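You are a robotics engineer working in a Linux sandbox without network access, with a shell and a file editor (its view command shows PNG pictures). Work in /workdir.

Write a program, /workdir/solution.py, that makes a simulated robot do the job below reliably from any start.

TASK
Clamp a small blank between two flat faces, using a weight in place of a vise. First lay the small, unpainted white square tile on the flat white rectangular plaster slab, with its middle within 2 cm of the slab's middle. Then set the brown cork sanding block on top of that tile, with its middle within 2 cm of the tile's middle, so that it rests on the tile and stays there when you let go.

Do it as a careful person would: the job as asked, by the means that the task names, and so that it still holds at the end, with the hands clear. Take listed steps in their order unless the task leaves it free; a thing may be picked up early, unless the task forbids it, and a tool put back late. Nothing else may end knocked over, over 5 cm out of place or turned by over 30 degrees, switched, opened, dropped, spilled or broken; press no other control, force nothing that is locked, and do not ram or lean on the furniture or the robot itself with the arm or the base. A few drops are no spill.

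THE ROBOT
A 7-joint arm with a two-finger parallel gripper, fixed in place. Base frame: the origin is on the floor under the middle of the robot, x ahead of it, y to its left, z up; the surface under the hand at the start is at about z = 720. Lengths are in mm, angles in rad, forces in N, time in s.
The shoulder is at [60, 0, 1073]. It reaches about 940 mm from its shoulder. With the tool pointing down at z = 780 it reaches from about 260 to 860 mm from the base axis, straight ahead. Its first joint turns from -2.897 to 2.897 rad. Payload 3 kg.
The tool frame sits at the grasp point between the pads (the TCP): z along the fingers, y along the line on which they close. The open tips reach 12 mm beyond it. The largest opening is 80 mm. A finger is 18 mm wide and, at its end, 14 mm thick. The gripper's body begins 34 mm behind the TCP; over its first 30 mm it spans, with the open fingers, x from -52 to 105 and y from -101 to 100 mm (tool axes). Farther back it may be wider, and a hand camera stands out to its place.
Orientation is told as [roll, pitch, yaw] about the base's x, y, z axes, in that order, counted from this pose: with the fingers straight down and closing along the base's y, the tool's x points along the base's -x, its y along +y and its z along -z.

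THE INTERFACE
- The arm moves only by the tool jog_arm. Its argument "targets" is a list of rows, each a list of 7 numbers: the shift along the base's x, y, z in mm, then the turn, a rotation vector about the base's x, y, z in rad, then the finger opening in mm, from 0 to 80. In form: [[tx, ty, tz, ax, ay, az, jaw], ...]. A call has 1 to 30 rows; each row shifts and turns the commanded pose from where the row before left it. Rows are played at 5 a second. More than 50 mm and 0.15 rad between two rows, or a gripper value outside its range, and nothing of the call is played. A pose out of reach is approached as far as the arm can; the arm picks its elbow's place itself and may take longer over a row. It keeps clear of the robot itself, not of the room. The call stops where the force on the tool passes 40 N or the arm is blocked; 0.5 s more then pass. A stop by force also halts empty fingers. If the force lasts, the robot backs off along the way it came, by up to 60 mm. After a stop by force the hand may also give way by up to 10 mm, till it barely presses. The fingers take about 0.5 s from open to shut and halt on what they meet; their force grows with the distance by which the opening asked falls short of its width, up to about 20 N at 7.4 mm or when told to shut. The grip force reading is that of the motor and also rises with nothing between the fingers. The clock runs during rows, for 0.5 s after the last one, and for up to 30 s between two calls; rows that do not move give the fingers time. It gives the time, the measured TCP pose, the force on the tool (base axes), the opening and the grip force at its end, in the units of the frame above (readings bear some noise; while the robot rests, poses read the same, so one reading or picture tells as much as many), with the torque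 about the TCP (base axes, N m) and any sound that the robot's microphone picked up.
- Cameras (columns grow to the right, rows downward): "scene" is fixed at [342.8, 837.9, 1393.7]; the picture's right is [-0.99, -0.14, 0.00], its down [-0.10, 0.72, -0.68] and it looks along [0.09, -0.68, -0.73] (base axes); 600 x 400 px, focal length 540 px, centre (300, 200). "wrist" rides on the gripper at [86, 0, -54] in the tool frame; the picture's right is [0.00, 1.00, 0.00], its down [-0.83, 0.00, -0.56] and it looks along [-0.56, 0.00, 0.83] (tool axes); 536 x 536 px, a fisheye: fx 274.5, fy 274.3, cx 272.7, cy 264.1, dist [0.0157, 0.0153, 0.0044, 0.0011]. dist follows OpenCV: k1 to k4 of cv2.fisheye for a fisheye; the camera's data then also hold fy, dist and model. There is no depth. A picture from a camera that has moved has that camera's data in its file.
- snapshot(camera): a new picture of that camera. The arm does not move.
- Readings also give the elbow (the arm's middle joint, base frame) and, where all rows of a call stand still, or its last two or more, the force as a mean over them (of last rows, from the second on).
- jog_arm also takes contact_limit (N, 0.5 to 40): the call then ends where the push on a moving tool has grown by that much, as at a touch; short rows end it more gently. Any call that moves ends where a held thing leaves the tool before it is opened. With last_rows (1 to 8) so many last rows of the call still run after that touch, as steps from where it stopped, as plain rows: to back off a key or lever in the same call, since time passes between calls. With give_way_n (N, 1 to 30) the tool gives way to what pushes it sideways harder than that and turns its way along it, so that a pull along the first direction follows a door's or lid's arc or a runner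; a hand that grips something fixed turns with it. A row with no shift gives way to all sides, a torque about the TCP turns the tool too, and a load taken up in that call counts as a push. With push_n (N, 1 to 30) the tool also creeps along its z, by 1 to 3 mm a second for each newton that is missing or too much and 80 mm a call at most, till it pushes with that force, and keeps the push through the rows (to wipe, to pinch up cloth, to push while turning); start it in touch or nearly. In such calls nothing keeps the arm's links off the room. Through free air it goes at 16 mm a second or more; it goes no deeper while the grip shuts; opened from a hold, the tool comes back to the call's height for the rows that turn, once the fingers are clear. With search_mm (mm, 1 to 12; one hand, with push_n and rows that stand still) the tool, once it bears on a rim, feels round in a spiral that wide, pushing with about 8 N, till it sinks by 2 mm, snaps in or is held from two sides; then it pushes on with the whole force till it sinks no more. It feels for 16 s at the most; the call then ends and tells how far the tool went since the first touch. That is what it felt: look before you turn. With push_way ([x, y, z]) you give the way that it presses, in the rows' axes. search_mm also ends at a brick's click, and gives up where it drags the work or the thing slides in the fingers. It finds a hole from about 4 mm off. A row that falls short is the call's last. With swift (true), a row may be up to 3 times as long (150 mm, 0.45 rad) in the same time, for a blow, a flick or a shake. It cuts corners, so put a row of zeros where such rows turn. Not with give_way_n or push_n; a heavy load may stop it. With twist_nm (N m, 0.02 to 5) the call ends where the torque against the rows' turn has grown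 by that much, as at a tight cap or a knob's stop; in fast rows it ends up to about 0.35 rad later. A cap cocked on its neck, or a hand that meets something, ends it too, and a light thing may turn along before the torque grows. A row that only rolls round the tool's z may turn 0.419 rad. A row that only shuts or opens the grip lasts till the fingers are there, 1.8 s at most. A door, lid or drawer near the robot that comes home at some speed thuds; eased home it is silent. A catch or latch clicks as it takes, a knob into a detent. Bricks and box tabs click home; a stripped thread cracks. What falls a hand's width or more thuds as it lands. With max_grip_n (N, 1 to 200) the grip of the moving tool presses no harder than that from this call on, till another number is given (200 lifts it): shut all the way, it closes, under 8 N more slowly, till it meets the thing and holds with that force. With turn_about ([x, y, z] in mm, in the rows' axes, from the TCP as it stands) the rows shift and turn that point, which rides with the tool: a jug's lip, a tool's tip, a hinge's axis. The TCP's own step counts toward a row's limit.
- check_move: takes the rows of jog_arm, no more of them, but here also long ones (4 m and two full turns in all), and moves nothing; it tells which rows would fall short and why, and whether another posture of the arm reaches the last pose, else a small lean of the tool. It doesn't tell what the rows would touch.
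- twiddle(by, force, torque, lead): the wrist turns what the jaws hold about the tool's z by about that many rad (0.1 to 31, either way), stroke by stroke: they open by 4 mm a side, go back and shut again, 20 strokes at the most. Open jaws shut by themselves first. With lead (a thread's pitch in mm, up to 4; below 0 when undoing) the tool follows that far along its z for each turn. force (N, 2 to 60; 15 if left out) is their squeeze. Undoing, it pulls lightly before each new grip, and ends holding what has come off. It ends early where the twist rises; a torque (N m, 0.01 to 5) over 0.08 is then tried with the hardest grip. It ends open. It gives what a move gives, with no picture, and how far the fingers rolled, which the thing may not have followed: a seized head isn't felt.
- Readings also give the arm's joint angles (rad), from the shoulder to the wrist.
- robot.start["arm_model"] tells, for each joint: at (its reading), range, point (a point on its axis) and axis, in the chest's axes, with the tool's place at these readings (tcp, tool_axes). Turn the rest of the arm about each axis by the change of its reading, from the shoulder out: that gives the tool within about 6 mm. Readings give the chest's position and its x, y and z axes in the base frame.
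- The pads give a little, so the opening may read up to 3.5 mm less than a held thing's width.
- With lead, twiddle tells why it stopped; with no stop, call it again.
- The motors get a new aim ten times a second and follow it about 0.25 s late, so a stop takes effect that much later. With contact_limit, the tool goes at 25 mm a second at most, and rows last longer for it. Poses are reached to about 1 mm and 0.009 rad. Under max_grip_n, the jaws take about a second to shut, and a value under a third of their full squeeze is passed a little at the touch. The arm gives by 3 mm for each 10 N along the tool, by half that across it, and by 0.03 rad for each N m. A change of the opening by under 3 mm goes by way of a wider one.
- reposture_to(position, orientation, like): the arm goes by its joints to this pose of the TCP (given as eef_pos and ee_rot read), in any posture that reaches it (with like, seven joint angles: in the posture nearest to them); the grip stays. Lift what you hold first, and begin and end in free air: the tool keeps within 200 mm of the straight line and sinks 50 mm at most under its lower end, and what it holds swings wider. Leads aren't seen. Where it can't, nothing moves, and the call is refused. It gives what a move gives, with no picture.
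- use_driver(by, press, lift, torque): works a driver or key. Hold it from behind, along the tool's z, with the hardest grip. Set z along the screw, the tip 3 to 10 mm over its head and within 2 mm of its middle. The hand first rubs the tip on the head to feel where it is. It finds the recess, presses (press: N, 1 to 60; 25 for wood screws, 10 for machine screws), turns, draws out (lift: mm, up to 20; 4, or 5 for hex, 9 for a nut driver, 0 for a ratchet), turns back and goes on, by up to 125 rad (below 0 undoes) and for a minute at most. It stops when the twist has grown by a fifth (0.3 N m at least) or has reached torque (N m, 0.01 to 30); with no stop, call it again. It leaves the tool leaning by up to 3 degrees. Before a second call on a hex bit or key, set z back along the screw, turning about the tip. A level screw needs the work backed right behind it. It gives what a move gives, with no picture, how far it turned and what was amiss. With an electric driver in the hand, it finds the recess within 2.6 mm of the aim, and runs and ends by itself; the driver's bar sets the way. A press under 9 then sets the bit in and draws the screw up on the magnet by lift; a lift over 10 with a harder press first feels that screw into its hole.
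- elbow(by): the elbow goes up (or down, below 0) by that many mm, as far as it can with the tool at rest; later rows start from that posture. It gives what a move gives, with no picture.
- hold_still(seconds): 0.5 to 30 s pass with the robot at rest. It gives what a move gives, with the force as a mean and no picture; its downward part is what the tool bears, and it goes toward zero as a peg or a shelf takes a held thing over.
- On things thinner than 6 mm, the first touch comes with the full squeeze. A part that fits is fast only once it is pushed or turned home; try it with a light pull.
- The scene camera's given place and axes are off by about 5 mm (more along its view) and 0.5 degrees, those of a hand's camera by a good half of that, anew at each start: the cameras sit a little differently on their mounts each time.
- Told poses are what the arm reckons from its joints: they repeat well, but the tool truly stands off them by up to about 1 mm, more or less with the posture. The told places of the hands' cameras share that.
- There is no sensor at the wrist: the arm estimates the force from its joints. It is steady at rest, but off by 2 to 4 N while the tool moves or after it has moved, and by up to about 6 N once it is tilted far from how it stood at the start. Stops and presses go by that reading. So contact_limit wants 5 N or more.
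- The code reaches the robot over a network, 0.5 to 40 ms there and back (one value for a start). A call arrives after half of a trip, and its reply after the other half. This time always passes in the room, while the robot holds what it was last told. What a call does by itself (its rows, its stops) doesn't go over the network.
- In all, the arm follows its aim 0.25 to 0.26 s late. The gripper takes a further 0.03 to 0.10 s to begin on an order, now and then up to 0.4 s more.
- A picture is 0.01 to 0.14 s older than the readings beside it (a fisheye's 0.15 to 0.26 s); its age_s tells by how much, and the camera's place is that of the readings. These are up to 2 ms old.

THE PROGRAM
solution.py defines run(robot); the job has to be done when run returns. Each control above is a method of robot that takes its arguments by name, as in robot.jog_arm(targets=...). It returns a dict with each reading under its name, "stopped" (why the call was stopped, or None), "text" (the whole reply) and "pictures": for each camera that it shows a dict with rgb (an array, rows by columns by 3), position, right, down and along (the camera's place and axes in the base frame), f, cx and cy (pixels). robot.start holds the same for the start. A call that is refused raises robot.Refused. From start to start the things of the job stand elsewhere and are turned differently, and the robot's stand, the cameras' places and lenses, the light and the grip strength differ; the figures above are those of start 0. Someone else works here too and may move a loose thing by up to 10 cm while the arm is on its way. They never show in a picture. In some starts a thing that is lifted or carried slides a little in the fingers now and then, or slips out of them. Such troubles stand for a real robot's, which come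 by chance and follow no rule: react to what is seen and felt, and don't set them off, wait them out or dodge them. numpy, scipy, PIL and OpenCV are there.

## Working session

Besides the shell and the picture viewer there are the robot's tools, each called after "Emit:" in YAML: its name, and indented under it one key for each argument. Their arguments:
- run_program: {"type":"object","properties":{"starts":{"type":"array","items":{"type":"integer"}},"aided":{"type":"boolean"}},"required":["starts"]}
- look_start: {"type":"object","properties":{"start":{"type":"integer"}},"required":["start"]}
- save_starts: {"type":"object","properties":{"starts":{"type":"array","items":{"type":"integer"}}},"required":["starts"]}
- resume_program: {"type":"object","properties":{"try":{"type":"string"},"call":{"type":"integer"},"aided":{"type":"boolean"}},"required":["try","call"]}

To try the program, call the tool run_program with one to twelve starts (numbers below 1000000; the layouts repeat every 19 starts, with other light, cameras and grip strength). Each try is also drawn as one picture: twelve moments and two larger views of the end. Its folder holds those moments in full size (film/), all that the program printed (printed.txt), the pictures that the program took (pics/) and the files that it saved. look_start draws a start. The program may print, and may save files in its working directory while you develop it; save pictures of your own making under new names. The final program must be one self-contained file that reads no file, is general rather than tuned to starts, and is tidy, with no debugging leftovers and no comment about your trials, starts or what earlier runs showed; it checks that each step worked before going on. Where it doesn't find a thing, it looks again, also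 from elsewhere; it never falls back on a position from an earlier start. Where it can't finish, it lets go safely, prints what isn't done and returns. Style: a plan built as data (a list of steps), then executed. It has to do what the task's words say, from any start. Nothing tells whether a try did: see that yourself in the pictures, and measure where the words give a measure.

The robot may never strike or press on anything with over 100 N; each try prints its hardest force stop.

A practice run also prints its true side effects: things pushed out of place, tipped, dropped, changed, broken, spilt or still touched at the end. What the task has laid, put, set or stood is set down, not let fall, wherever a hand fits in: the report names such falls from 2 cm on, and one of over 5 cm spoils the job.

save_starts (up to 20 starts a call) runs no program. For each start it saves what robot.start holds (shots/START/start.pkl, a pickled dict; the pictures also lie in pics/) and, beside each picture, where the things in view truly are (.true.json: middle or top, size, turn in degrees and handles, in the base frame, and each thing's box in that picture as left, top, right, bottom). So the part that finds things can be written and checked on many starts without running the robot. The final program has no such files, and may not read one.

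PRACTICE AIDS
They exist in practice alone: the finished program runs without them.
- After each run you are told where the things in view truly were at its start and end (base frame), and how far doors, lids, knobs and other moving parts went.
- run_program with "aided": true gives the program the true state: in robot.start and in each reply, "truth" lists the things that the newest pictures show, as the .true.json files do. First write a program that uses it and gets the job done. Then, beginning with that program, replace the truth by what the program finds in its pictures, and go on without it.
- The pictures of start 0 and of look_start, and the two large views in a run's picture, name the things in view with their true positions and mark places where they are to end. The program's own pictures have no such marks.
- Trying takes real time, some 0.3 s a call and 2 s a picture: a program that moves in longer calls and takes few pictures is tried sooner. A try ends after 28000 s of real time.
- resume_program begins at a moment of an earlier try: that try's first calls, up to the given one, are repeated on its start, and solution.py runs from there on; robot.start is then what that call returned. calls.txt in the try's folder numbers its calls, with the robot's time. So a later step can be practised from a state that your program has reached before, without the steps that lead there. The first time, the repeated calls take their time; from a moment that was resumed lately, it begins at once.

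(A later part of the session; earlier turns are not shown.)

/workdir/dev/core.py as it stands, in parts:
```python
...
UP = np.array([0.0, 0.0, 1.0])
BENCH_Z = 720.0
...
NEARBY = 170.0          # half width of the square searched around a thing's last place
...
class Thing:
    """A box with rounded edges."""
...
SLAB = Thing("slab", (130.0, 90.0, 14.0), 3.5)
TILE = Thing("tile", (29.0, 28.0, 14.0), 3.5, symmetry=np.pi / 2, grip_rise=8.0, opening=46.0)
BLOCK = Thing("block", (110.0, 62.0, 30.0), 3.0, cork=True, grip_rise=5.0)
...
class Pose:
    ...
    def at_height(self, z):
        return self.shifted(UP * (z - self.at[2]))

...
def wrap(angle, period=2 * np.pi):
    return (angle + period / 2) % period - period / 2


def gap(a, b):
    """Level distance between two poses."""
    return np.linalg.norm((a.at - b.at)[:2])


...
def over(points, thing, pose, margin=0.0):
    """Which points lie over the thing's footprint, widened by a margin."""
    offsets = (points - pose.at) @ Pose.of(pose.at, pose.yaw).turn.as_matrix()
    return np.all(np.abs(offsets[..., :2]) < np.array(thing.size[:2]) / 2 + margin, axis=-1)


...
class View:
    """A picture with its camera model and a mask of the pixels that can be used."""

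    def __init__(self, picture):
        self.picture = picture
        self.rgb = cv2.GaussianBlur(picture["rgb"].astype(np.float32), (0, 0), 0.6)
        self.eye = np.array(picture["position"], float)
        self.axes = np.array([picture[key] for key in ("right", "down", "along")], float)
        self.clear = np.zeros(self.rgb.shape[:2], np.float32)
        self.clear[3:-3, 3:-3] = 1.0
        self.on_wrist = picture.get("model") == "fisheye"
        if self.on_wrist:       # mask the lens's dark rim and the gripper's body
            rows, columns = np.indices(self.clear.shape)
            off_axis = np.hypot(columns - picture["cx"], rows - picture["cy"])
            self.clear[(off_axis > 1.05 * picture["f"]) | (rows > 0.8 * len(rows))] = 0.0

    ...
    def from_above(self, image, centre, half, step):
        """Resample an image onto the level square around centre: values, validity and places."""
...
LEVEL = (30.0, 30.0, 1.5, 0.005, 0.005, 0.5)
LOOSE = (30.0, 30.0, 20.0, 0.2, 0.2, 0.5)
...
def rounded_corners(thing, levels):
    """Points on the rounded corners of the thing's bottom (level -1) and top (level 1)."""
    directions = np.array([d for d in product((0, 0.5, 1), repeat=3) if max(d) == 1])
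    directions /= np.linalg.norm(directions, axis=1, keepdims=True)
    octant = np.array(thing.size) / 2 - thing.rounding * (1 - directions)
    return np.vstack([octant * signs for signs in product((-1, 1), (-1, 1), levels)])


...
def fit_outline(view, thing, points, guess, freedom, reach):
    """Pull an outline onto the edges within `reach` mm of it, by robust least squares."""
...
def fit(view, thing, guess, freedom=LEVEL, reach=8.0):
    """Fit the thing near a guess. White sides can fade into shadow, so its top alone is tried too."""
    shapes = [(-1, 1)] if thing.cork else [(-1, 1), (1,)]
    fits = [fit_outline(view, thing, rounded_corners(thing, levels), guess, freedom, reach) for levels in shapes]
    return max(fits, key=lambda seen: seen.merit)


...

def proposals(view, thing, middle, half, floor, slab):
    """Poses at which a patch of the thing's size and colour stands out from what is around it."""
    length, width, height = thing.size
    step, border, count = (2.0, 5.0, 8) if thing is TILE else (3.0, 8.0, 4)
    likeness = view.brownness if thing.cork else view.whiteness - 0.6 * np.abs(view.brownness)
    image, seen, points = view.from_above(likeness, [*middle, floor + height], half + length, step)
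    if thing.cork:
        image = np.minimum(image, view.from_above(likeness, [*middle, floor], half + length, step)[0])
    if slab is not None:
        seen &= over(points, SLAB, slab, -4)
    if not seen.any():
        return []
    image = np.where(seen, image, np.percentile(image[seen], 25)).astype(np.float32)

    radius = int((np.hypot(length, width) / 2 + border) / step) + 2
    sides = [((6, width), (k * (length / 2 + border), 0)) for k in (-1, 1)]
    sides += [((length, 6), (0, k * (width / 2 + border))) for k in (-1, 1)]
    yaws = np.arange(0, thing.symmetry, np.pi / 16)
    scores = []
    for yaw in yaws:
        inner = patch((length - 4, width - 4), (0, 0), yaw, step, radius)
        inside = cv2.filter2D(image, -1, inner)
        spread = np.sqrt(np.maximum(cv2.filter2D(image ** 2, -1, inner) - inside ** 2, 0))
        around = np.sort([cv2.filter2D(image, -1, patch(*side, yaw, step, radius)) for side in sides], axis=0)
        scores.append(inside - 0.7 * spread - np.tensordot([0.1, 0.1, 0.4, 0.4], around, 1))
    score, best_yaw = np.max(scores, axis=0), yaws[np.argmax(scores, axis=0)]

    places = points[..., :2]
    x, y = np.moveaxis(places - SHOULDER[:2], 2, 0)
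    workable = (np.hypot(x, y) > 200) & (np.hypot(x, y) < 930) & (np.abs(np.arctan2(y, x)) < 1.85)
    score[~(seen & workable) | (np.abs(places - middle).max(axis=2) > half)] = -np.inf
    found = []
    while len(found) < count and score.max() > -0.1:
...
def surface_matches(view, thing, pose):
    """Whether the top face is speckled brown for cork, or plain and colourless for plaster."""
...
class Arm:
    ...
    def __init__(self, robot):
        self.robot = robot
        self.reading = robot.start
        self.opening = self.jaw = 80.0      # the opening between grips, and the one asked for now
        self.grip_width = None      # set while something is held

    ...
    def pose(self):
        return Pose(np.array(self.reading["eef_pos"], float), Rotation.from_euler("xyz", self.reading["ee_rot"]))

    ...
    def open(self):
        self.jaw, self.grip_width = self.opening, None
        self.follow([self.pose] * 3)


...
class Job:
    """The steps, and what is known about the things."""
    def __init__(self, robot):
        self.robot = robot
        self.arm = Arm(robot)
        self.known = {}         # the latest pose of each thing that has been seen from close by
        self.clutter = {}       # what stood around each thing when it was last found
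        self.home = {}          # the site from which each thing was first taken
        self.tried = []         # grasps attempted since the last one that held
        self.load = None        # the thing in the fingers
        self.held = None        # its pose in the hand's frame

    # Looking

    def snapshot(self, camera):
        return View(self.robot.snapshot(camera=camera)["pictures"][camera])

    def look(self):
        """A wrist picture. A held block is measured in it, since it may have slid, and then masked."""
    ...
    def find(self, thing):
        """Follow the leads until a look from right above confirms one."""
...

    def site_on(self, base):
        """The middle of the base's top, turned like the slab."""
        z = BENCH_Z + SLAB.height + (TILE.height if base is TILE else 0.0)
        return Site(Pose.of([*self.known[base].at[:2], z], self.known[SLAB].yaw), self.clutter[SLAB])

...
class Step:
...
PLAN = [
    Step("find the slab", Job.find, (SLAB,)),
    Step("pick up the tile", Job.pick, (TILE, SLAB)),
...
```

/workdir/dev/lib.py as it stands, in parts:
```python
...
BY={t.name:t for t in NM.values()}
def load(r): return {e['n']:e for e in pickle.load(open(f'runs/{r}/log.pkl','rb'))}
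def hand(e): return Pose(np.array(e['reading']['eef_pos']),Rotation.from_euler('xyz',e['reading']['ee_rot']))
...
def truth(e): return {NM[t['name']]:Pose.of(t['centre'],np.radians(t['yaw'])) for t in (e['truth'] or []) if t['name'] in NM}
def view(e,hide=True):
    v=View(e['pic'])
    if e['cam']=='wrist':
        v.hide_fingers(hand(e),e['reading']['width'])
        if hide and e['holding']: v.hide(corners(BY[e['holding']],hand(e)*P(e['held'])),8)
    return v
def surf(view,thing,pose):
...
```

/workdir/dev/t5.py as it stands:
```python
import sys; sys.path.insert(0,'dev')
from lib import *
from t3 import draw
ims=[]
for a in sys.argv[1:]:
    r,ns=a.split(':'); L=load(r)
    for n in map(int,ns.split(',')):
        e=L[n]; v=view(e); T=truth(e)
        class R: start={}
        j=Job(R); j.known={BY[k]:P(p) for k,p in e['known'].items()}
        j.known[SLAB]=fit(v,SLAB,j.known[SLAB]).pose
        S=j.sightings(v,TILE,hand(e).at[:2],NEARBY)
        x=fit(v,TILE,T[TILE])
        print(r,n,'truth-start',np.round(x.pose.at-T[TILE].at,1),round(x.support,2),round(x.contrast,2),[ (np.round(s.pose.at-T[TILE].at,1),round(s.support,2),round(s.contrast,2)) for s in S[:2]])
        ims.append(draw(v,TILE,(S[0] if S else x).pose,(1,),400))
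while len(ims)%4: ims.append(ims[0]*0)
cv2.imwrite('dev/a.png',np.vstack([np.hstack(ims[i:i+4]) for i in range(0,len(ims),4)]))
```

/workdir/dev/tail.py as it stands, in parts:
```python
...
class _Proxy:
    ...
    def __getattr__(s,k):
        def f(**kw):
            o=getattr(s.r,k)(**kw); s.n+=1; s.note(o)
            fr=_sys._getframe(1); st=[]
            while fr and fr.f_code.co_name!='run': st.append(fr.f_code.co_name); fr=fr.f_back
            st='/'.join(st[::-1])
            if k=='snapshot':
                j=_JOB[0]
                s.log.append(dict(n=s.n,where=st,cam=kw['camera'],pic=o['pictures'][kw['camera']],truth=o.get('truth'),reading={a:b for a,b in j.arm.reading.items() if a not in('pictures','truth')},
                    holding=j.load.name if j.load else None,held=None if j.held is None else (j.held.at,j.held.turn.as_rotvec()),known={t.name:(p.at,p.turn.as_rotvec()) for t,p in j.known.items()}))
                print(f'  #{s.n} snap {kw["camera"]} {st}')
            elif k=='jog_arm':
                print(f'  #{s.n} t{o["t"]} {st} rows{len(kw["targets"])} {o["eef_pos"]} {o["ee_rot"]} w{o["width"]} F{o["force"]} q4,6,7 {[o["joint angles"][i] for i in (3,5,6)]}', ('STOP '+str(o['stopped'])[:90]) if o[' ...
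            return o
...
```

View /workdir/dev/a.png

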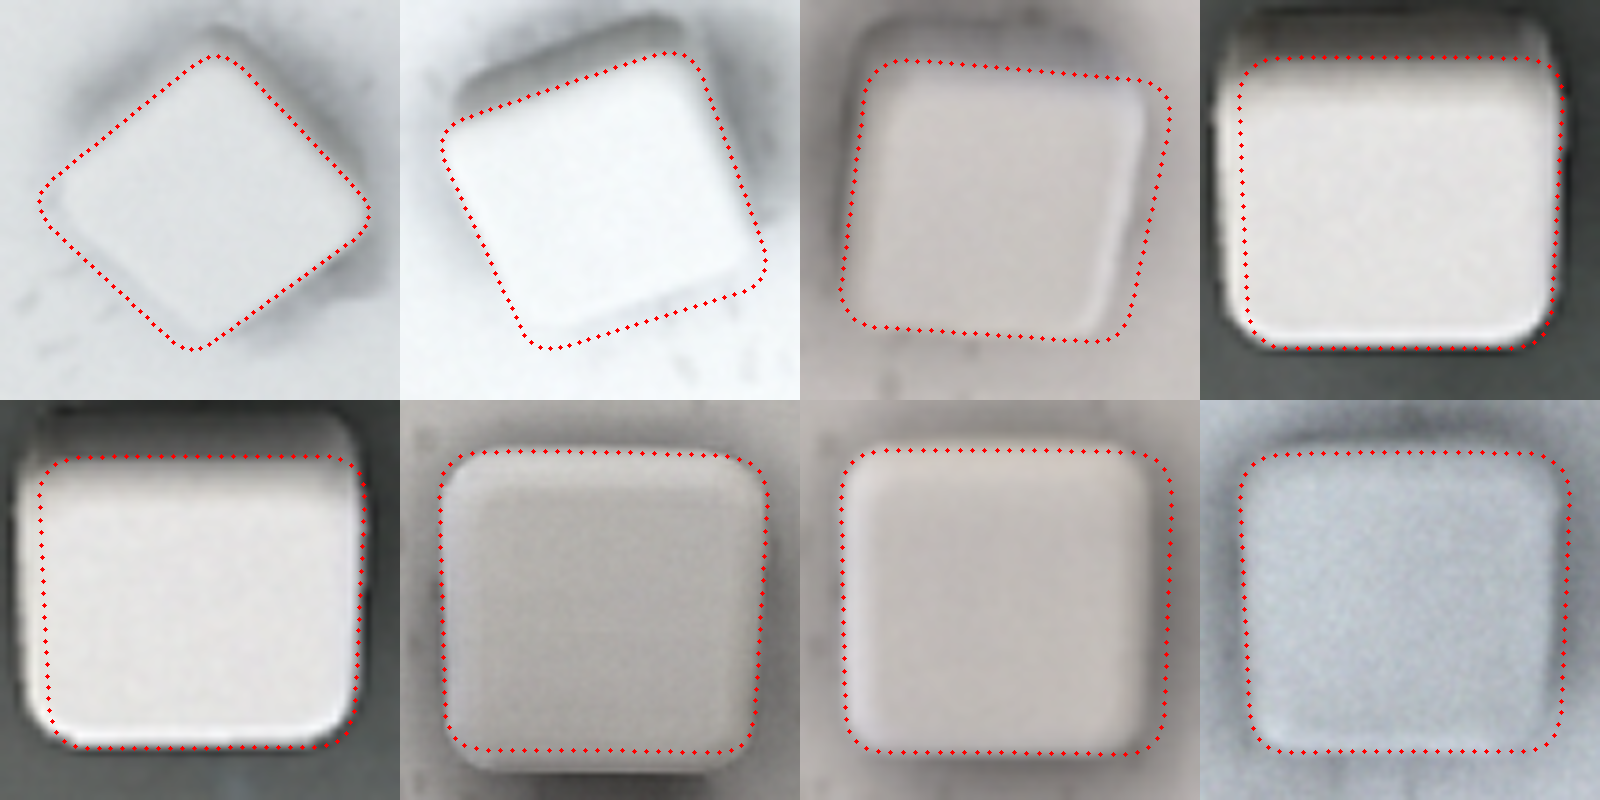

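```bash
cd /workdir && python - <<'EOF'
s=open('dev/core.py').read()
s=s.replace('''    def __init__(self, picture):
        self.picture = picture
        self.rgb = cv2.GaussianBlur(picture["rgb"].astype(np.float32), (0, 0), 0.6)
        self.eye = np.array(picture["position"], float)
''','''    def __init__(self, picture, lift=0.0):
        self.picture = picture
        self.rgb = cv2.GaussianBlur(picture["rgb"].astype(np.float32), (0, 0), 0.6)
        self.eye = np.array(picture["position"], float) + UP * lift
''')
s=s.replace('''        self.held = None        # its pose in the hand's frame
''','''        self.held = None        # its pose in the hand's frame
        self.camera_lift = 0.0  # how much higher the wrist camera sits than it reports
''')
s=s.replace('''    def snapshot(self, camera):
        return View(self.robot.snapshot(camera=camera)["pictures"][camera])
''','''    def snapshot(self, camera):
        picture = self.robot.snapshot(camera=camera)["pictures"][camera]
        return View(picture, self.camera_lift if camera == "wrist" else 0.0)
''')
s=s.replace('''    def site_on(self, base):''','''    def gauge(self, thing):
        """Find a thing on the bench; its apparent height shows how the wrist camera is mounted."""
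        self.find(thing)
        true_pose = self.known[thing].at_height(BENCH_Z + thing.height / 2)
        self.camera_lift += true_pose.at[2] - self.known[thing].at[2]
        self.known[thing] = true_pose

    def site_on(self, base):''')
s=s.replace('Step("find the slab", Job.find, (SLAB,))','Step("find the slab", Job.gauge, (SLAB,))')
open('dev/core.py','w').write(s)
t=open('dev/tail.py').read()
t=t.replace("holding=j.load.name if j.load else None,","lift=j.camera_lift,holding=j.load.name if j.load else None,")
open('dev/tail.py','w').write(t)
l=open('dev/lib.py').read()
l=l.replace("def load(r): return {e['n']:e for e in pickle.load(open(f'runs/{r}/log.pkl','rb'))}",
'''import functools
@functools.lru_cache(4)
def load(r):
    L=pickle.load(open(f'runs/{r}/log.pkl','rb'))
    if L and 'lift' not in L[0]:
        z=[e['known']['slab'][0][2] for e in L if 'slab' in e['known']]
        lift=727-z[0] if z else 0
        for e in L:
            e['lift']=lift
            e['known']={k:(p[0]+[0,0,lift],p[1]) for k,p in e['known'].items()}
            if e['holding']=='block': e['held']=(e['held'][0]+[0,0,lift],e['held'][1])
    return {e['n']:e for e in L}''')
l=l.replace("v=View(e['pic'])","v=View(e['pic'],e['lift'] if e['cam']=='wrist' else 0)")
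open('dev/lib.py','w').write(l)
EOF
python dev/t5.py 004_start3:125,132,36,40 003_start6:35 003_start1:10,21,78 004_start6:66 004_start8:36
```

```text
004_start3 125 truth-start [ 0.8  4.2 -0.2] 1.0 0.1 [(array([1.1, 4.5, 0.4]), np.float64(0.88), np.float32(0.1))]
004_start3 132 truth-start [ 2.5  1.6 -0.3] 0.93 0.11 [(array([2.8, 1.8, 0.1]), np.float64(0.84), np.float32(0.11))]
004_start3 36 truth-start [ 3.8 -2.6 -0.5] 0.95 0.11 []
004_start3 40 truth-start [ 3.3  2.3 -0.2] 0.94 0.11 [(array([3.7, 2.7, 0.1]), np.float64(0.89), np.float32(0.11))]
003_start6 35 truth-start [ 2.   0.4 -1. ] 1.0 0.15 [(array([ 1.6,  1.3, -0.1]), np.float64(0.83), np.float32(0.11))]
003_start1 10 truth-start [-0.7  1.   0.5] 1.0 0.75 [(array([-1. ,  1.6, -0.1]), np.float64(1.0), np.float32(0.66))]
003_start1 21 truth-start [-1.1  1.   0.3] 1.0 0.69 [(array([-1.8,  1.3,  0.2]), np.float64(1.0), np.float32(0.68))]
003_start1 78 truth-start [ 0.8 -3.3  0.3] 1.0 0.23 [(array([ 0.9, -4.1,  0.7]), np.float64(0.92), np.float32(0.22))]
004_start6 66 truth-start [-2.1 -2.5 -1. ] 1.0 0.21 [(array([-2. , -3.3,  0.4]), np.float64(0.96), np.float32(0.19))]
004_start8 36 truth-start [ 0.   4.3 -0.9] 0.99 0.17 [(array([-0.2,  5. ,  0.3]), np.float64(0.93), np.float32(0.16))]
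```

```bash
cd /workdir && cat > dev/t6.py <<'EOF'
import sys; sys.path.insert(0,'dev')
from lib import *
from dataclasses import replace
for a in sys.argv[1:]:
    r,ns=a.split(':'); L=load(r)
    for n in map(int,ns.split(',')):
        e=L[n]; v=view(e); T=truth(e)[TILE]
        o=[]
        for th in (TILE,replace(TILE,size=(28,29,14)),replace(TILE,size=(28.5,28.5,14)),replace(TILE,size=(28,28,14)),replace(TILE,size=(27.5,27.5,14))):
            x=[fit_outline(v,th,rounded_corners(th,l),T,LEVEL,7) for l in ((1,),(-1,1))]
            o.append('/'.join(f'{y.support:.2f}' for y in x))
        print(r,n,o)
        sl=fit(v,SLAB,truth(e)[SLAB]).pose if SLAB in truth(e) else None
        if T.at[2]>735 and sl:
            for g in proposals(v,TILE,sl.at[:2],65,734,sl)[:3]:
                x=fit(v,TILE,g,LEVEL,7); print('    ',np.round(g.at-T.at,1),round(np.degrees(wrap(g.yaw-T.yaw,np.pi))),'->',np.round(x.pose.at-T.at,1),round(np.degrees(wrap(x.pose.yaw-T.yaw,np.pi))),round(x.support,2),round(float(x.contrast),2),surf(v,TILE,x.pose))
EOF
python dev/t6.py 004_start3:125,132,36,40 003_start6:35 003_start1:10,21,78 004_start6:66 004_start8:36; grep -h -A12 '"blank tile"' shots/0/pics/*scene*.true.json | head -30
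```

```text
004_start3 125 ['1.00/0.70', '0.88/0.71', '1.00/0.70', '1.00/0.74', '1.00/0.90']
     [ 0.7 48.2  0. ] -71 -> [ 0.1 51.6  0.1] -89 0.5 0.17 [-4.000e-02  1.000e-03  1.000e-03  5.456e+00]
     [40.7 26.2  0. ] 86 -> [47.2 24.3  0.1] -90 0.51 0.52 [-3.700e-02  1.000e-03  1.000e-03  5.461e+00]
     [22.7 36.2  0. ] 86 -> [21.1 40.  -0.1] -90 0.3 0.0 [-3.700e-02  2.000e-03  1.000e-03  5.459e+00]
004_start3 132 ['0.93/0.67', '0.84/0.67', '0.91/0.67', '0.93/0.68', '0.94/0.68']
     [37.  23.9  0. ] 75 -> [40.7 23.6  0.1] -90 0.5 0.19 [-3.800e-02  1.000e-03  1.000e-03  5.558e+00]
     [-1.  45.9  0. ] -83 -> [-6.1 50.9  0.1] 89 0.51 0.38 [-4.000e-02  1.000e-03  1.000e-03  5.547e+00]
     [19.  33.9  0. ] -83 -> [18.8 36.5  0.1] 88 0.43 0.01 [-3.500e-02  2.000e-03  1.000e-03  5.556e+00]
004_start3 36 ['0.95/0.67', '0.81/0.59', '0.95/0.68', '0.97/0.69', '0.98/0.70']
     [35.9 26.8  0. ] -71 -> [40.9 29.2  0.1] -90 0.5 0.21 [-3.300e-02  1.000e-03  1.000e-03  5.567e+00]
     [-44.1 -21.2   0. ] 75 -> [-51.1 -21.6   0.1] 90 0.52 0.48 [-3.700e-02  1.000e-03  1.000e-03  5.553e+00]
     [ -4.1 -43.2   0. ] -71 -> [ -4.1 -48.5   0.1] -89 0.52 0.1 [-3.700e-02  1.000e-03  1.000e-03  5.557e+00]
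004_start3 40 ['0.94/0.68', '0.89/0.68', '0.92/0.68', '0.93/0.68', '0.95/0.69']
     [38.9 24.   0. ] 75 -> [41.8 24.5  0.1] 90 0.49 0.18 [-2.000e-02  1.000e-03  0.000e+00  5.574e+00]
     [-1.1 48.   0. ] -83 -> [-5.5 52.3  0.1] 89 0.51 0.4 [-3.600e-02  1.000e-03  1.000e-03  5.568e+00]
     [16.9 36.   0. ] -83 -> [20.1 37.1  0.3] 89 0.44 0.01 [-2.100e-02  1.000e-03  0.000e+00  5.574e+00]
003_start6 35 ['1.00/0.69', '0.83/0.52', '1.00/0.52', '1.00/0.71', '1.00/0.76']
     [40.1  7.7  0. ] -84 -> [43.6 11.8  0.1] -90 0.57 0.04 [5.800e-02 2.000e-03 1.000e-03 5.333e+00]
     [ 28.1 -34.3   0. ] 84 -> [ 28.3 -39.5   0.1] -89 0.51 0.22 [6.000e-02 1.000e-03 1.000e-03 5.325e+00]
     [-35.9  31.7   0. ] 17 -> [-42.6  37.5   0.1] 1 0.51 0.57 [4.500e-02 2.000e-03 1.000e-03 5.355e+00]
003_start1 10 ['1.00/0.77', '1.00/0.77', '1.00/0.76', '1.00/0.77', '0.86/0.60']
003_start1 21 ['1.00/0.89', '1.00/0.92', '1.00/0.89', '0.99/0.88', '0.81/0.77']
003_start1 78 ['1.00/1.00', '0.89/0.86', '1.00/1.00', '1.00/1.00', '0.98/1.00']
     [48.4 -1.9  0. ] 76 -> [52.2 -0.1 -0.3] 90 0.39 0.01 [3.500e-02 3.000e-03 1.000e-03 5.324e+00]
     [ 28.4 -39.9   0. ] -70 -> [ 24.5 -43.    0.1] -90 0.37 0.01 [4.200e-02 2.000e-03 1.000e-03 5.279e+00]
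     [ 4.4 28.1  0. ] -82 -> [ 4.7 28.6 -0.4] -89 0.59 0.05 [4.200e-02 4.000e-03 2.000e-03 5.245e+00]
004_start6 66 ['1.00/1.00', '0.96/0.95', '1.00/1.00', '1.00/1.00', '1.00/1.00']
     [-1.5 -1.6  0. ] 84 -> [-1.9 -3.3  0.4] -90 0.96 0.19 [7.000e-02 3.000e-03 1.000e-03 5.286e+00]
     [-37.5 -13.6   0. ] 84 -> [-38.3 -17.1   0. ] -90 0.71 0.04 [6.000e-02 2.000e-03 1.000e-03 5.347e+00]
     [-21.5  32.4   0. ] -84 -> [-19.5  34.1   0. ] -89 0.45 0.02 [5.800e-02 2.000e-03 1.000e-03 5.326e+00]
004_start8 36 ['0.99/0.98', '0.93/0.92', '0.99/0.97', '0.98/0.97', '0.98/1.00']
     [-50.5   0.1   0. ] 70 -> [-55.5  -1.7   0.1] -89 0.51 0.53 [-1.160e-01  5.000e-03  2.000e-03  5.369e+00]
     [-32.5  -9.9   0. ] -76 -> [-35.2 -11.    0.1] -89 0.54 0.02 [-1.220e-01  4.000e-03  2.000e-03  5.373e+00]
     [-28.5  38.1   0. ] 25 -> [-26.4  38.7  -0. ] 34 0.34 0.01 [-1.170e-01  5.000e-03  2.000e-03  5.297e+00]
{"time_s": 0.0, "things": [{"name": "blank tile", "centre": [680.0, 281.0, 727.0], "size": [29.0, 28.0, 14.0], "yaw": -138.0, "tilt": 0, "foot_top_z": [720.0, 734.0], "box": [131, 202, 153, 223]}, {"name": "plaster plaque", "centre": [550.0, 447.0, 727.0], "size": [130.0, 90.0, 14.0], "yaw": 38.0, "tilt": 0, "foot_top_z": [720.0, 734.0], "box": [136, 267, 245, 355]}, {"name": "sanding block", "centre": [373.0, 305.0, 735.0], "size": [110.0, 62.0, 30.0], "yaw": 125.0, "tilt": 0, "foot_top_z": [720.0, 750.0], "box": [292, 207, 361, 279]}, {"name": "casting tray", "centre": [651.0, 56.0, 732.0], "size": [300.0, 200.0, 25.0], "yaw": 45.0, "tilt": 0, "foot_top_z": [720.0, 745.0], "handles": [[548.0, -46.0, 742.0], [753.0, 159.0, 742.0]], "box": [99, 87, 288, 194]}, {"name": "paint pot cap", "centre": [693.0, 509.0, 757.0], "size": [31.0, 31.0, 14.0], "yaw": 45.0, "tilt": 0, "foot_top_z":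 [750.0, 765.0], "box": [55, 310, 83, 336]}, {"name": "paint pot", "centre": [693.0, 509.0, 740.0], "size": [25.0, 25.0, 41.0], "yaw": 45.0, "tilt": 0, "foot_top_z": [720.0, 761.0], "box": [65, 325, 87, 345]}, {"name": "blank dish", "centre": [807.0, 196.0, 734.0], "size": [97.0, 114.0, 28.0], "yaw": 51.0, "tilt": 0, "foot_top_z": [720.0, 747.0], "box": [52, 142, 121, 193]}, {"name": "paint pot cap", "centre": [764.0, 530.0, 757.0], "size": [31.0, 31.0, 14.0], "yaw": 75.0, "tilt": 0, "foot_top_z": [750.0, 765.0], "box": [0, 317, 25, 343]}, {"name": "paint pot", "centre": [764.0, 530.0, 740.0], "size": [25.0, 25.0, 41.0], "yaw": 75.0, "tilt": 0, "foot_top_z": [720.0, 761.0], "box": [7, 332, 31, 352]}]}
```

```bash
cd /workdir && python - <<'EOF'
s=open('dev/core.py').read()
s=s.replace('TILE = Thing("tile", (29.0, 28.0, 14.0)','TILE = Thing("tile", (28.2, 28.2, 14.0)')
old=s[s.index("def proposals("):s.index("    radius = int((np.hypot(length, width) / 2 + border)")]
new='''def proposals(view, thing, middle, half, floor, slab):
    """Poses at which a patch of the thing's size and colour stands out from what is around it."""
    length, width, height = thing.size
    step, border, count = (2.0, 5.0, 8) if thing is TILE else (3.0, 8.0, 4)
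    likeness = view.brownness if thing.cork else view.whiteness - 0.6 * np.abs(view.brownness)
    image, seen, points = view.from_above(likeness, [*middle, floor + height], half + length, step)
    if thing.cork:
        image = np.minimum(image, view.from_above(likeness, [*middle, floor], half + length, step)[0])
    telling, weights = seen, [0.1, 0.1, 0.4, 0.4]
    if slab is not None:        # white on white, only a narrow rim of shade stands out, on some sides
        rays = points - view.eye
        telling = seen & over(view.eye + rays * (floor - view.eye[2]) / rays[..., 2:], SLAB, slab, -5)
        seen, border, weights = seen & over(points, SLAB, slab), 3.0, [0.4, 0.3, 0.2, 0.1]
    if not telling.any():
        return []
    image = np.where(telling, image, np.median(image[telling])).astype(np.float32)

'''
s=s.replace(old,new)
s=s.replace("np.tensordot([0.1, 0.1, 0.4, 0.4], around, 1)","np.tensordot(weights, around, 1)")
open('dev/core.py','w').write(s)
EOF
cat > dev/t7.py <<'EOF'
import sys; sys.path.insert(0,'dev')
from lib import *
from multiprocessing import Pool
def one(r):
    out=[]
    for n,e in load(r).items():
        T=truth(e)
        if TILE not in T or SLAB not in T or not 738<T[TILE].at[2]<744 or e['holding']=='tile': continue
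        if BLOCK in T and gap(T[BLOCK],T[TILE])<25: continue
        if e['cam']=='wrist' and gap(hand(e),T[TILE])>130: continue
        v=view(e); sl=fit(v,SLAB,T[SLAB]).pose
        G=proposals(v,TILE,sl.at[:2],65,734,sl)
        F=[fit(v,TILE,g,LEVEL,7) for g in G]
        ok=[i for i,x in enumerate(F) if gap(x.pose,T[TILE])<8]
        bad=[x for i,x in enumerate(F) if i not in ok and x.visible>0.55 and surface_matches(v,TILE,x.pose)]
        b=max(bad,key=lambda x:x.support) if bad else None
        out.append(f'{r} #{n} {e["cam"]} z{hand(e).at[2]:.0f} rank {ok[:1]} '+(f's{F[ok[0]].support:.2f} v{F[ok[0]].visible:.2f} c{F[ok[0]].contrast:.2f}' if ok else 'MISSED')+(f'   false s{b.support:.2f} c{b.contrast:.2f}' if b else ''))
    return out
if __name__=='__main__':
    cv2.setNumThreads(1)
    R=[r.split('/')[1] for g in sys.argv[1:] for r in sorted(glob.glob('runs/'+g))]
    with Pool(2) as p:
        for o in p.imap(one,R):
            for l in o: print(l)
EOF
python dev/t7.py '003_*' '004_*'
```

```text
003_start1 #37 wrist z850 rank [0] s1.00 v1.00 c0.17   false s0.56 c0.14
003_start1 #38 scene z850 rank [] MISSED   false s0.81 c0.15
003_start1 #42 wrist z849 rank [0] s1.00 v1.00 c0.17   false s0.55 c0.12
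003_start1 #44 wrist z851 rank [0] s0.98 v1.00 c0.16   false s0.58 c0.02
003_start1 #45 scene z851 rank [] MISSED   false s0.92 c0.18
003_start1 #47 wrist z850 rank [0] s1.00 v1.00 c0.18   false s0.55 c0.08
003_start1 #50 scene z980 rank [] MISSED   false s0.91 c0.17
003_start1 #52 wrist z850 rank [0] s1.00 v1.00 c0.18   false s0.54 c0.10
003_start1 #55 scene z980 rank [] MISSED   false s0.93 c0.18
003_start1 #57 wrist z850 rank [0] s1.00 v1.00 c0.17   false s0.56 c0.12
003_start1 #64 scene z980 rank [] MISSED   false s0.92 c0.18
003_start1 #67 wrist z850 rank [0] s1.00 v1.00 c0.18   false s0.56 c0.13
003_start1 #68 scene z850 rank [] MISSED   false s0.98 c0.24
003_start1 #78 wrist z805 rank [0] s1.00 v1.00 c0.23   false s0.49 c0.03
003_start15 #145 wrist z850 rank [0] s1.00 v1.00 c0.23   false s0.48 c0.03
003_start15 #146 scene z850 rank [] MISSED   false s0.77 c0.27
003_start15 #148 wrist z850 rank [0] s1.00 v1.00 c0.22   false s0.44 c0.01
003_start15 #159 scene z850 rank [] MISSED   false s0.79 c0.27
003_start15 #161 wrist z850 rank [0] s1.00 v1.00 c0.22   false s0.41 c0.01
003_start15 #166 scene z980 rank [] MISSED   false s0.78 c0.26
003_start15 #169 wrist z850 rank [0] s1.00 v1.00 c0.23   false s0.42 c0.01
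003_start15 #177 wrist z849 rank [0] s1.00 v1.00 c0.22   false s0.48 c0.02
003_start15 #178 scene z849 rank [] MISSED   false s0.79 c0.27
003_start15 #180 wrist z850 rank [0] s1.00 v1.00 c0.22   false s0.40 c0.01
003_start15 #190 scene z850 rank [] MISSED   false s0.77 c0.26
003_start15 #193 wrist z850 rank [0] s1.00 v1.00 c0.22   false s0.42 c0.01
003_start15 #197 scene z980 rank [] MISSED   false s0.78 c0.27
003_start15 #200 wrist z850 rank [0] s1.00 v1.00 c0.22   false s0.42 c0.01
003_start15 #208 wrist z851 rank [0] s1.00 v1.00 c0.22   false s0.47 c0.01
003_start15 #209 scene z851 rank [] MISSED   false s0.79 c0.27
003_start15 #211 wrist z850 rank [0] s1.00 v1.00 c0.23   false s0.42 c0.01
003_start15 #224 scene z850 rank [] MISSED   false s0.78 c0.26
003_start15 #226 wrist z850 rank [0] s1.00 v1.00 c0.23   false s0.43 c0.01
003_start15 #231 scene z979 rank [] MISSED   false s0.79 c0.27
003_start15 #234 wrist z850 rank [0] s1.00 v1.00 c0.22   false s0.41 c0.01
003_start15 #242 wrist z850 rank [0] s1.00 v1.00 c0.22   false s0.47 c0.02
003_start15 #243 scene z850 rank [] MISSED   false s0.79 c0.27
003_start15 #245 wrist z850 rank [0] s1.00 v1.00 c0.23   false s0.42 c0.01
003_start15 #259 scene z850 rank [] MISSED   false s0.78 c0.26
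003_start15 #261 wrist z850 rank [0] s1.00 v1.00 c0.23   false s0.42 c0.01
003_start15 #266 scene z980 rank [] MISSED   false s0.77 c0.27
003_start15 #269 wrist z850 rank [0] s1.00 v1.00 c0.24   false s0.44 c0.01
003_start15 #279 scene z850 rank [] MISSED   false s0.79 c0.26
003_start15 #282 wrist z850 rank [0] s1.00 v1.00 c0.22   false s0.41 c0.01
003_start15 #285 scene z980 rank [] MISSED   false s0.79 c0.27
003_start15 #287 wrist z850 rank [0] s1.00 v1.00 c0.23   false s0.41 c0.01
003_start15 #292 scene z980 rank [] MISSED   false s0.79 c0.27
003_start15 #295 wrist z850 rank [0] s1.00 v1.00 c0.22   false s0.39 c0.01
003_start15 #305 scene z850 rank [] MISSED   false s0.78 c0.27
003_start15 #308 wrist z850 rank [0] s1.00 v1.00 c0.24   false s0.44 c0.01
003_start15 #317 scene z849 rank [] MISSED   false s0.77 c0.27
003_start15 #319 wrist z850 rank [0] s1.00 v1.00 c0.23   false s0.42 c0.01
003_start15 #323 scene z980 rank [] MISSED   false s0.78 c0.26
003_start15 #326 wrist z850 rank [0] s1.00 v1.00 c0.23   false s0.43 c0.01
003_start6 #35 wrist z850 rank [0] s1.00 v1.00 c0.15   false s0.54 c0.04
003_start6 #36 scene z850 rank [] MISSED   false s1.00 c0.12
003_start6 #41 wrist z850 rank [0] s1.00 v1.00 c0.15   false s0.52 c0.04
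003_start6 #42 scene z850 rank [] MISSED   false s1.00 c0.12
003_start6 #47 wrist z849 rank [0] s1.00 v1.00 c0.14   false s0.54 c0.06
003_start6 #48 scene z849 rank [] MISSED   false s1.00 c0.12
003_start6 #53 wrist z850 rank [0] s0.99 v1.00 c0.14   false s0.50 c0.05
003_start6 #54 scene z850 rank [] MISSED   false s1.00 c0.12
003_start6 #59 wrist z850 rank [0] s1.00 v1.00 c0.15   false s0.53 c0.03
003_start6 #60 scene z850 rank [] MISSED   false s1.00 c0.12
003_start6 #65 wrist z850 rank [0] s0.99 v1.00 c0.15   false s0.51 c0.02
003_start6 #66 scene z850 rank [] MISSED   false s1.00 c0.12
003_start6 #71 wrist z850 rank [0] s1.00 v1.00 c0.16   false s0.52 c0.02
003_start6 #72 scene z850 rank [] MISSED   false s1.00 c0.12
003_start6 #77 wrist z850 rank [0] s0.98 v1.00 c0.14   false s0.52 c0.05
003_start6 #78 scene z850 rank [] MISSED   false s1.00 c0.12
003_start6 #83 wrist z849 rank [0] s0.98 v1.00 c0.14   false s0.55 c0.06
003_start6 #84 scene z849 rank [] MISSED   false s1.00 c0.12
003_start6 #89 wrist z849 rank [0] s0.98 v1.00 c0.14   false s0.53 c0.05
003_start6 #90 scene z849 rank [] MISSED   false s1.00 c0.12
003_start6 #95 wrist z850 rank [0] s1.00 v1.00 c0.14   false s0.53 c0.05
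003_start6 #96 scene z850 rank [] MISSED   false s1.00 c0.13
003_start6 #101 wrist z850 rank [0] s1.00 v1.00 c0.15   false s0.50 c0.05
003_start6 #102 scene z850 rank [] MISSED   false s1.00 c0.12
004_start0 #34 wrist z850 rank [0] s0.99 v1.00 c0.13   false s0.54 c0.04
004_start0 #36 wrist z850 rank [0] s0.98 v1.00 c0.14   false s0.52 c0.02
004_start0 #48 wrist z815 rank [0] s1.00 v1.00 c0.16   false s0.50 c0.30
004_start15 #24 wrist z850 rank [0] s1.00 v1.00 c0.21   false s0.45 c0.01
004_start15 #26 wrist z850 rank [0] s0.94 v1.00 c0.21   false s0.45 c0.01
004_start15 #28 wrist z980 rank [0] s1.00 v1.00 c0.19   false s0.43 c0.03
004_start15 #30 wrist z850 rank [0] s0.98 v1.00 c0.15   false s0.50 c0.04
004_start15 #33 scene z850 rank [] MISSED   false s0.80 c0.29
004_start15 #35 wrist z850 rank [0] s1.00 v1.00 c0.09   false s0.45 c0.03
004_start15 #79 wrist z820 rank [0] s1.00 v0.70 c0.21   false s0.50 c0.29
004_start2 #23 wrist z850 rank [0] s0.97 v1.00 c0.15   false s0.57 c0.04
004_start2 #25 wrist z849 rank [0] s0.97 v1.00 c0.14   false s0.56 c0.03
004_start2 #36 wrist z816 rank [0] s1.00 v1.00 c0.22   false s0.42 c0.01
004_start3 #34 wrist z849 rank [0] s0.95 v1.00 c0.10   false s0.45 c0.02
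004_start3 #36 wrist z850 rank [0] s0.97 v1.00 c0.11   false s0.45 c0.02
004_start3 #38 wrist z980 rank [0] s1.00 v1.00 c0.11   false s0.51 c0.02
004_start3 #40 wrist z850 rank [0] s0.93 v1.00 c0.11   false s0.48 c0.02
004_start3 #41 scene z850 rank [0] s0.93 v1.00 c0.15   false s0.58 c0.02
004_start3 #43 wrist z851 rank [0] s1.00 v1.00 c0.09   false s0.45 c0.01
004_start3 #47 wrist z850 rank [0] s0.95 v1.00 c0.10   false s0.49 c0.02
004_start3 #48 scene z850 rank [0] s0.95 v1.00 c0.16   false s0.61 c0.04
004_start3 #50 wrist z850 rank [0] s1.00 v1.00 c0.10   false s0.48 c0.02
004_start3 #57 scene z850 rank [2] s0.95 v1.00 c0.17   false s0.72 c0.12
004_start3 #59 wrist z850 rank [0] s0.95 v1.00 c0.10   false s0.48 c0.02
004_start3 #61 wrist z850 rank [0] s0.98 v1.00 c0.10   false s0.51 c0.03
004_start3 #65 scene z980 rank [0] s0.98 v1.00 c0.17   false s0.61 c0.05
004_start3 #68 wrist z850 rank [0] s0.93 v1.00 c0.12   false s0.47 c0.04
004_start3 #71 wrist z850 rank [0] s0.92 v1.00 c0.11   false s0.45 c0.02
004_start3 #73 wrist z980 rank [0] s1.00 v1.00 c0.11   false s0.45 c0.01
004_start3 #75 wrist z850 rank [0] s0.99 v1.00 c0.10   false s0.42 c0.01
004_start3 #76 scene z850 rank [3] s0.95 v1.00 c0.17   false s0.59 c0.03
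004_start3 #78 wrist z850 rank [0] s1.00 v1.00 c0.11   false s0.46 c0.02
004_start3 #81 scene z980 rank [0] s0.97 v1.00 c0.17   false s0.62 c0.05
004_start3 #83 wrist z849 rank [0] s1.00 v1.00 c0.10   false s0.42 c0.01
004_start3 #91 scene z980 rank [0] s0.97 v1.00 c0.17   false s0.58 c0.04
004_start3 #93 wrist z850 rank [0] s1.00 v1.00 c0.10   false s0.42 c0.01
004_start3 #97 scene z980 rank [0] s1.00 v1.00 c0.17   false s0.58 c0.04
004_start3 #100 wrist z850 rank [0] s0.95 v1.00 c0.10   false s0.47 c0.03
004_start3 #103 wrist z850 rank [0] s0.95 v1.00 c0.10   false s0.49 c0.04
004_start3 #105 wrist z980 rank [0] s1.00 v1.00 c0.09   false s0.45 c0.01
004_start3 #107 wrist z850 rank [0] s0.98 v1.00 c0.10   false s0.41 c0.01
004_start3 #108 scene z850 rank [3] s1.00 v1.00 c0.17   false s0.55 c0.06
004_start3 #110 wrist z850 rank [0] s0.94 v1.00 c0.12   false s0.48 c0.02
004_start3 #113 scene z980 rank [0] s0.96 v1.00 c0.16   false s0.62 c0.04
004_start3 #115 wrist z850 rank [0] s0.98 v1.00 c0.10   false s0.40 c0.01
004_start3 #123 scene z980 rank [0] s1.00 v1.00 c0.18   false s0.53 c0.03
004_start3 #125 wrist z851 rank [0] s1.00 v1.00 c0.10   false s0.45 c0.01
004_start3 #129 scene z979 rank [0] s1.00 v1.00 c0.17   false s0.60 c0.04
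004_start3 #132 wrist z849 rank [0] s0.93 v1.00 c0.11   false s0.47 c0.02
004_start6 #23 wrist z850 rank [0] s1.00 v1.00 c0.14   false s0.54 c0.05
004_start6 #25 wrist z850 rank [0] s1.00 v1.00 c0.16   false s0.56 c0.05
004_start6 #27 wrist z980 rank [0] s1.00 v1.00 c0.17   false s0.56 c0.03
004_start6 #29 wrist z850 rank [0] s1.00 v1.00 c0.12   false s0.64 c0.04
004_start6 #40 wrist z816 rank [0] s1.00 v1.00 c0.22   false s0.44 c0.01
004_start6 #42 wrist z870 rank [0] s1.00 v1.00 c0.20   false s0.55 c0.03
004_start6 #51 wrist z850 rank [0] s1.00 v1.00 c0.13   false s0.64 c0.07
004_start6 #53 wrist z851 rank [0] s1.00 v1.00 c0.14   false s0.65 c0.07
004_start6 #64 wrist z816 rank [0] s1.00 v1.00 c0.21   false s0.48 c0.03
004_start6 #66 wrist z870 rank [0] s1.00 v1.00 c0.21   false s0.53 c0.05
004_start8 #23 wrist z851 rank [0] s0.97 v1.00 c0.16   false s0.50 c0.02
004_start8 #25 wrist z850 rank [0] s0.95 v1.00 c0.13   false s0.55 c0.02
004_start8 #36 wrist z816 rank [0] s0.99 v1.00 c0.17   false s0.62 c0.03
```

```bash
cd /workdir && cat > dev/t8.py <<'EOF'
# collect candidate features for all things over logged pictures
import sys; sys.path.insert(0,'dev')
from lib import *
from multiprocessing import Pool
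def one(r):
    out=[]; last={}
    for n,e in load(r).items():
        T=truth(e); H=hand(e)
        if e['cam']!='wrist': continue
        key=(tuple(np.round(H.at/25)),round(H.yaw/0.3),e['holding'],tuple(tuple(np.round(p.at/20)) for p in T.values()))
        if key in last: continue
        last[key]=1
        if H.at[2]<790: continue
        v=view(e)
        for th in (TILE,SLAB,BLOCK):
            if e['holding']==th.name: continue
            for floor in ((720,748) if th is BLOCK else (720,)):
                for g in proposals(v,th,H.at[:2],NEARBY if H.at[2]<900 else 400,floor,None):
                    x=fit(v,th,g,LOOSE if th is BLOCK else LEVEL,th.size[1]/4)
                    if x.support<0.5 or x.visible<0.4: continue
                    if th is TILE and SLAB in T and over(x.pose.at,SLAB,T[SLAB]): continue
                    ok=th in T and gap(x.pose,T[th])<(18 if th is not TILE else 12)
                    out.append(dict(r=r,n=n,th=th.name,ok=ok,s=x.support,v=x.visible,c=float(x.contrast),surf=surf(v,th,x.pose),m=surface_matches(v,th,x.pose),at=x.pose.at,tilt=x.pose.tilt,hz=H.at[2],d=gap(H,x.pose),err=x.pose.at-T[th].at if ok else None))
    return out
if __name__=='__main__':
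    cv2.setNumThreads(1)
    R=[r.split('/')[1] for g in sys.argv[1:] for r in sorted(glob.glob('runs/'+g)) if glob.glob(r+'/log.pkl')]
    with Pool(2) as p: C=[c for o in p.imap(one,R) for c in o]
    pickle.dump(C,open('dev/cand.pkl','wb')); print(len(C))
EOF
cat > dev/t9.py <<'EOF'
import pickle,numpy as np
C=pickle.load(open('dev/cand.pkl','rb'))
f=lambda c:f"{c['r']} #{c['n']} s{c['s']:.2f} v{c['v']:.2f} c{c['c']:.2f} surf{c['surf']} at{np.round(c['at'])} t{c['tilt']:.2f} hz{c['hz']:.0f} d{c['d']:.0f}"
for th in ('tile','slab','block'):
    print('=====',th)
    best={}
    for c in C:
        if c['th']==th and c['ok'] and c['d']<110 and c['hz']<900:
            k=(c['r'],c['n'])
            if k not in best or c['s']>best[k]['s']: best[k]=c
    G=list(best.values())
    for k in 'svc': print(' true',k,np.round(np.percentile([c[k] for c in G],[0,5,50,100]),2),end=';')
    print(len(G)); print(' true surf',np.percentile([c['surf'] for c in G],[0,5,50,100],axis=0).T.round(3).tolist())
    for c in sorted(G,key=lambda c:c['s'])[:4]: print('  low',f(c),c['m'])
    for c in [c for c in G if not c['m']][:4]: print('  nomatch',f(c))
    B=[c for c in C if c['th']==th and not c['ok'] and c['m'] and c['v']>0.55 and c['c']>0.28]
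    for c in sorted(B,key=lambda c:-c['s'])[:10]: print('  FALSE',f(c))
EOF
time python dev/t8.py '003_*' '004_*' && python dev/t9.py
```

```text
1629
===== tile
 true s [0.92 0.97 1.   1.  ]; true v [1. 1. 1. 1.]; true c [0.31 0.42 0.53 0.74];37
 true surf [[-0.117, -0.053, 0.038, 0.111], [0.001, 0.001, 0.002, 0.004], [0.0, 0.001, 0.001, 0.002], [5.288, 5.339, 5.448, 5.578]]
  low 004_start3 #13 s0.92 v1.00 c0.31 surf[-3.70e-02  1.00e-03  1.00e-03  5.55e+00] at[512. -29. 727.] t0.00 hz849 d98 True
  low 004_start2 #4 s0.96 v1.00 c0.53 surf[-2.000e-02  3.000e-03  1.000e-03  5.509e+00] at[ 406. -147.  727.] t0.00 hz850 d2 True
  low 003_start1 #17 s0.97 v1.00 c0.65 surf[2.000e-02 2.000e-03 1.000e-03 5.325e+00] at[727. 299. 727.] t0.00 hz850 d61 True
  low 003_start1 #19 s0.98 v1.00 c0.70 surf[1.300e-02 2.000e-03 1.000e-03 5.416e+00] at[729. 299. 727.] t0.00 hz851 d2 True
  FALSE 003_start1 #17 s0.95 v0.59 c0.58 surf[5.000e-02 1.000e-03 1.000e-03 5.327e+00] at[945. 269. 727.] t0.00 hz850 d180
  FALSE 004_start3 #54 s0.87 v0.64 c1.05 surf[2.960e-01 6.000e-03 3.000e-03 5.391e+00] at[958. -15. 727.] t0.00 hz850 d156
  FALSE 004_start6 #29 s0.84 v1.00 c0.46 surf[1.000e-03 5.000e-03 2.000e-03 5.139e+00] at[255. 834. 727.] t0.00 hz850 d160
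  FALSE 004_start3 #56 s0.74 v1.00 c0.42 surf[2.580e-01 6.000e-03 3.000e-03 5.389e+00] at[966. -90. 727.] t0.00 hz850 d151
  FALSE 004_start3 #52 s0.73 v1.00 c1.04 surf[3.050e-01 3.000e-03 2.000e-03 5.417e+00] at[951. -89. 727.] t0.00 hz980 d364
  FALSE 004_start3 #52 s0.71 v1.00 c1.03 surf[3.070e-01 2.000e-03 1.000e-03 5.414e+00] at[951. -89. 727.] t0.00 hz980 d364
  FALSE 003_start15 #152 s0.70 v0.56 c0.49 surf[0.174 0.013 0.007 5.146] at[810. 177. 727.] t0.00 hz979 d274
  FALSE 004_start8 #6 s0.69 v0.89 c0.29 surf[-0.098  0.013  0.006  5.236] at[ 663. -431.  727.] t0.00 hz840 d128
  FALSE 004_start3 #90 s0.67 v0.76 c0.37 surf[-1.180e-01  9.000e-03  3.000e-03  5.041e+00] at[809. -86. 727.] t0.00 hz980 d228
  FALSE 003_start15 #252 s0.67 v0.59 c0.44 surf[0.176 0.014 0.008 5.115] at[809. 177. 727.] t0.00 hz980 d273
===== slab
 true s [0.98 0.99 1.   1.  ]; true v [0.48 0.66 1.   1.  ]; true c [0.5  0.53 0.66 0.8 ];45
 true surf [[-0.119, -0.115, 0.034, 0.132], [0.002, 0.002, 0.012, 0.022], [0.001, 0.001, 0.004, 0.01], [5.17, 5.215, 5.367, 5.577]]
  low 003_start1 #44 s0.98 v1.00 c0.71 surf[1.300e-02 1.500e-02 5.000e-03 5.347e+00] at[575. 400. 727.] t0.00 hz851 d40 True
  low 004_start15 #2 s0.99 v0.96 c0.50 surf[7.900e-02 2.000e-03 1.000e-03 5.506e+00] at[658. 562. 726.] t0.00 hz849 d61 True
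  low 003_start1 #47 s0.99 v1.00 c0.69 surf[0.017 0.016 0.006 5.399] at[575. 400. 727.] t0.00 hz850 d14 True
  low 003_start1 #57 s0.99 v1.00 c0.67 surf[0.018 0.016 0.006 5.437] at[575. 400. 727.] t0.00 hz850 d15 True
  FALSE 004_start3 #90 s0.86 v0.81 c0.71 surf[-0.037  0.028  0.01   5.481] at[891. 119. 727.] t0.00 hz980 d409
  FALSE 004_start3 #52 s0.83 v0.75 c0.80 surf[0.314 0.032 0.01  5.36 ] at[930. -38. 727.] t0.00 hz980 d358
  FALSE 004_start15 #32 s0.77 v0.55 c0.50 surf[0.142 0.02  0.011 5.444] at[940. 327. 727.] t0.00 hz850 d179
  FALSE 003_start15 #114 s0.64 v1.00 c0.29 surf[0.096 0.026 0.008 5.157] at[879. 121. 727.] t0.00 hz980 d356
  FALSE 004_start15 #79 s0.61 v0.58 c0.57 surf[0.13  0.018 0.006 5.237] at[692. 599. 725.] t0.00 hz820 d112
  FALSE 003_start6 #19 s0.57 v0.68 c0.36 surf[5.000e-02 9.000e-03 4.000e-03 5.362e+00] at[142. 789. 727.] t0.00 hz834 d186
  FALSE 004_start0 #48 s0.55 v0.77 c0.72 surf[0.033 0.029 0.011 5.32 ] at[553. 473. 727.] t0.00 hz815 d78
  FALSE 004_start0 #38 s0.53 v0.61 c0.37 surf[0.013 0.011 0.005 4.783] at[503. 140. 727.] t0.00 hz850 d209
===== block
 true s [1. 1. 1. 1.]; true v [0.82 0.95 1.   1.  ]; true c [0.44 0.44 0.47 0.53];23
 true surf [[0.717, 0.722, 0.865, 0.982], [0.033, 0.038, 0.048, 0.063], [0.016, 0.019, 0.023, 0.03], [4.749, 4.834, 4.963, 5.194]]
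  low 003_start1 #70 s1.00 v1.00 c0.53 surf[0.865 0.06  0.03  4.867] at[382. 231. 736.] t0.02 hz851 d14 True
  low 003_start1 #72 s1.00 v1.00 c0.51 surf[0.857 0.063 0.03  4.964] at[384. 229. 735.] t0.01 hz834 d3 True
  low 003_start1 #88 s1.00 v1.00 c0.50 surf[0.85  0.063 0.03  5.017] at[577. 395. 763.] t0.01 hz849 d2 True
  low 004_start0 #38 s1.00 v1.00 c0.44 surf[0.862 0.048 0.019 4.956] at[376. 303. 736.] t0.04 hz850 d3 True
  FALSE 004_start3 #24 s0.92 v0.62 c0.46 surf[0.655 0.013 0.007 5.147] at[719. 164. 792.] t0.03 hz808 d129
  FALSE 003_start1 #21 s0.91 v0.56 c0.43 surf[0.668 0.017 0.007 5.01 ] at[719. 157. 775.] t0.04 hz834 d143
  FALSE 004_start3 #15 s0.88 v0.68 c0.55 surf[1.184 0.024 0.01  5.301] at[ 546. -193.  777.] t0.09 hz851 d171
  FALSE 004_start3 #43 s0.87 v0.57 c0.52 surf[0.689 0.031 0.008 4.923] at[860. 292. 794.] t0.22 hz851 d134
  FALSE 003_start15 #122 s0.84 v0.59 c0.46 surf[0.904 0.016 0.007 4.753] at[879. 414. 749.] t0.33 hz850 d190
  FALSE 003_start1 #19 s0.83 v0.60 c0.42 surf[0.644 0.015 0.007 4.938] at[735. 139. 741.] t0.02 hz851 d163
  FALSE 003_start15 #88 s0.83 v0.72 c0.48 surf[0.911 0.018 0.007 4.739] at[891. 435. 753.] t0.32 hz835 d198
  FALSE 003_start15 #54 s0.82 v0.83 c0.45 surf[0.905 0.017 0.007 4.22 ] at[869. 430. 760.] t0.39 hz850 d184
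  FALSE 003_start15 #109 s0.82 v0.76 c0.48 surf[0.879 0.019 0.005 4.958] at[810. 328. 771.] t0.06 hz851 d175
  FALSE 003_start15 #22 s0.81 v0.83 c0.43 surf[0.899 0.017 0.007 4.289] at[867. 428. 760.] t0.39 hz850 d185
real	2m46.653s
user	5m22.606s
sys	0m1.750s
```

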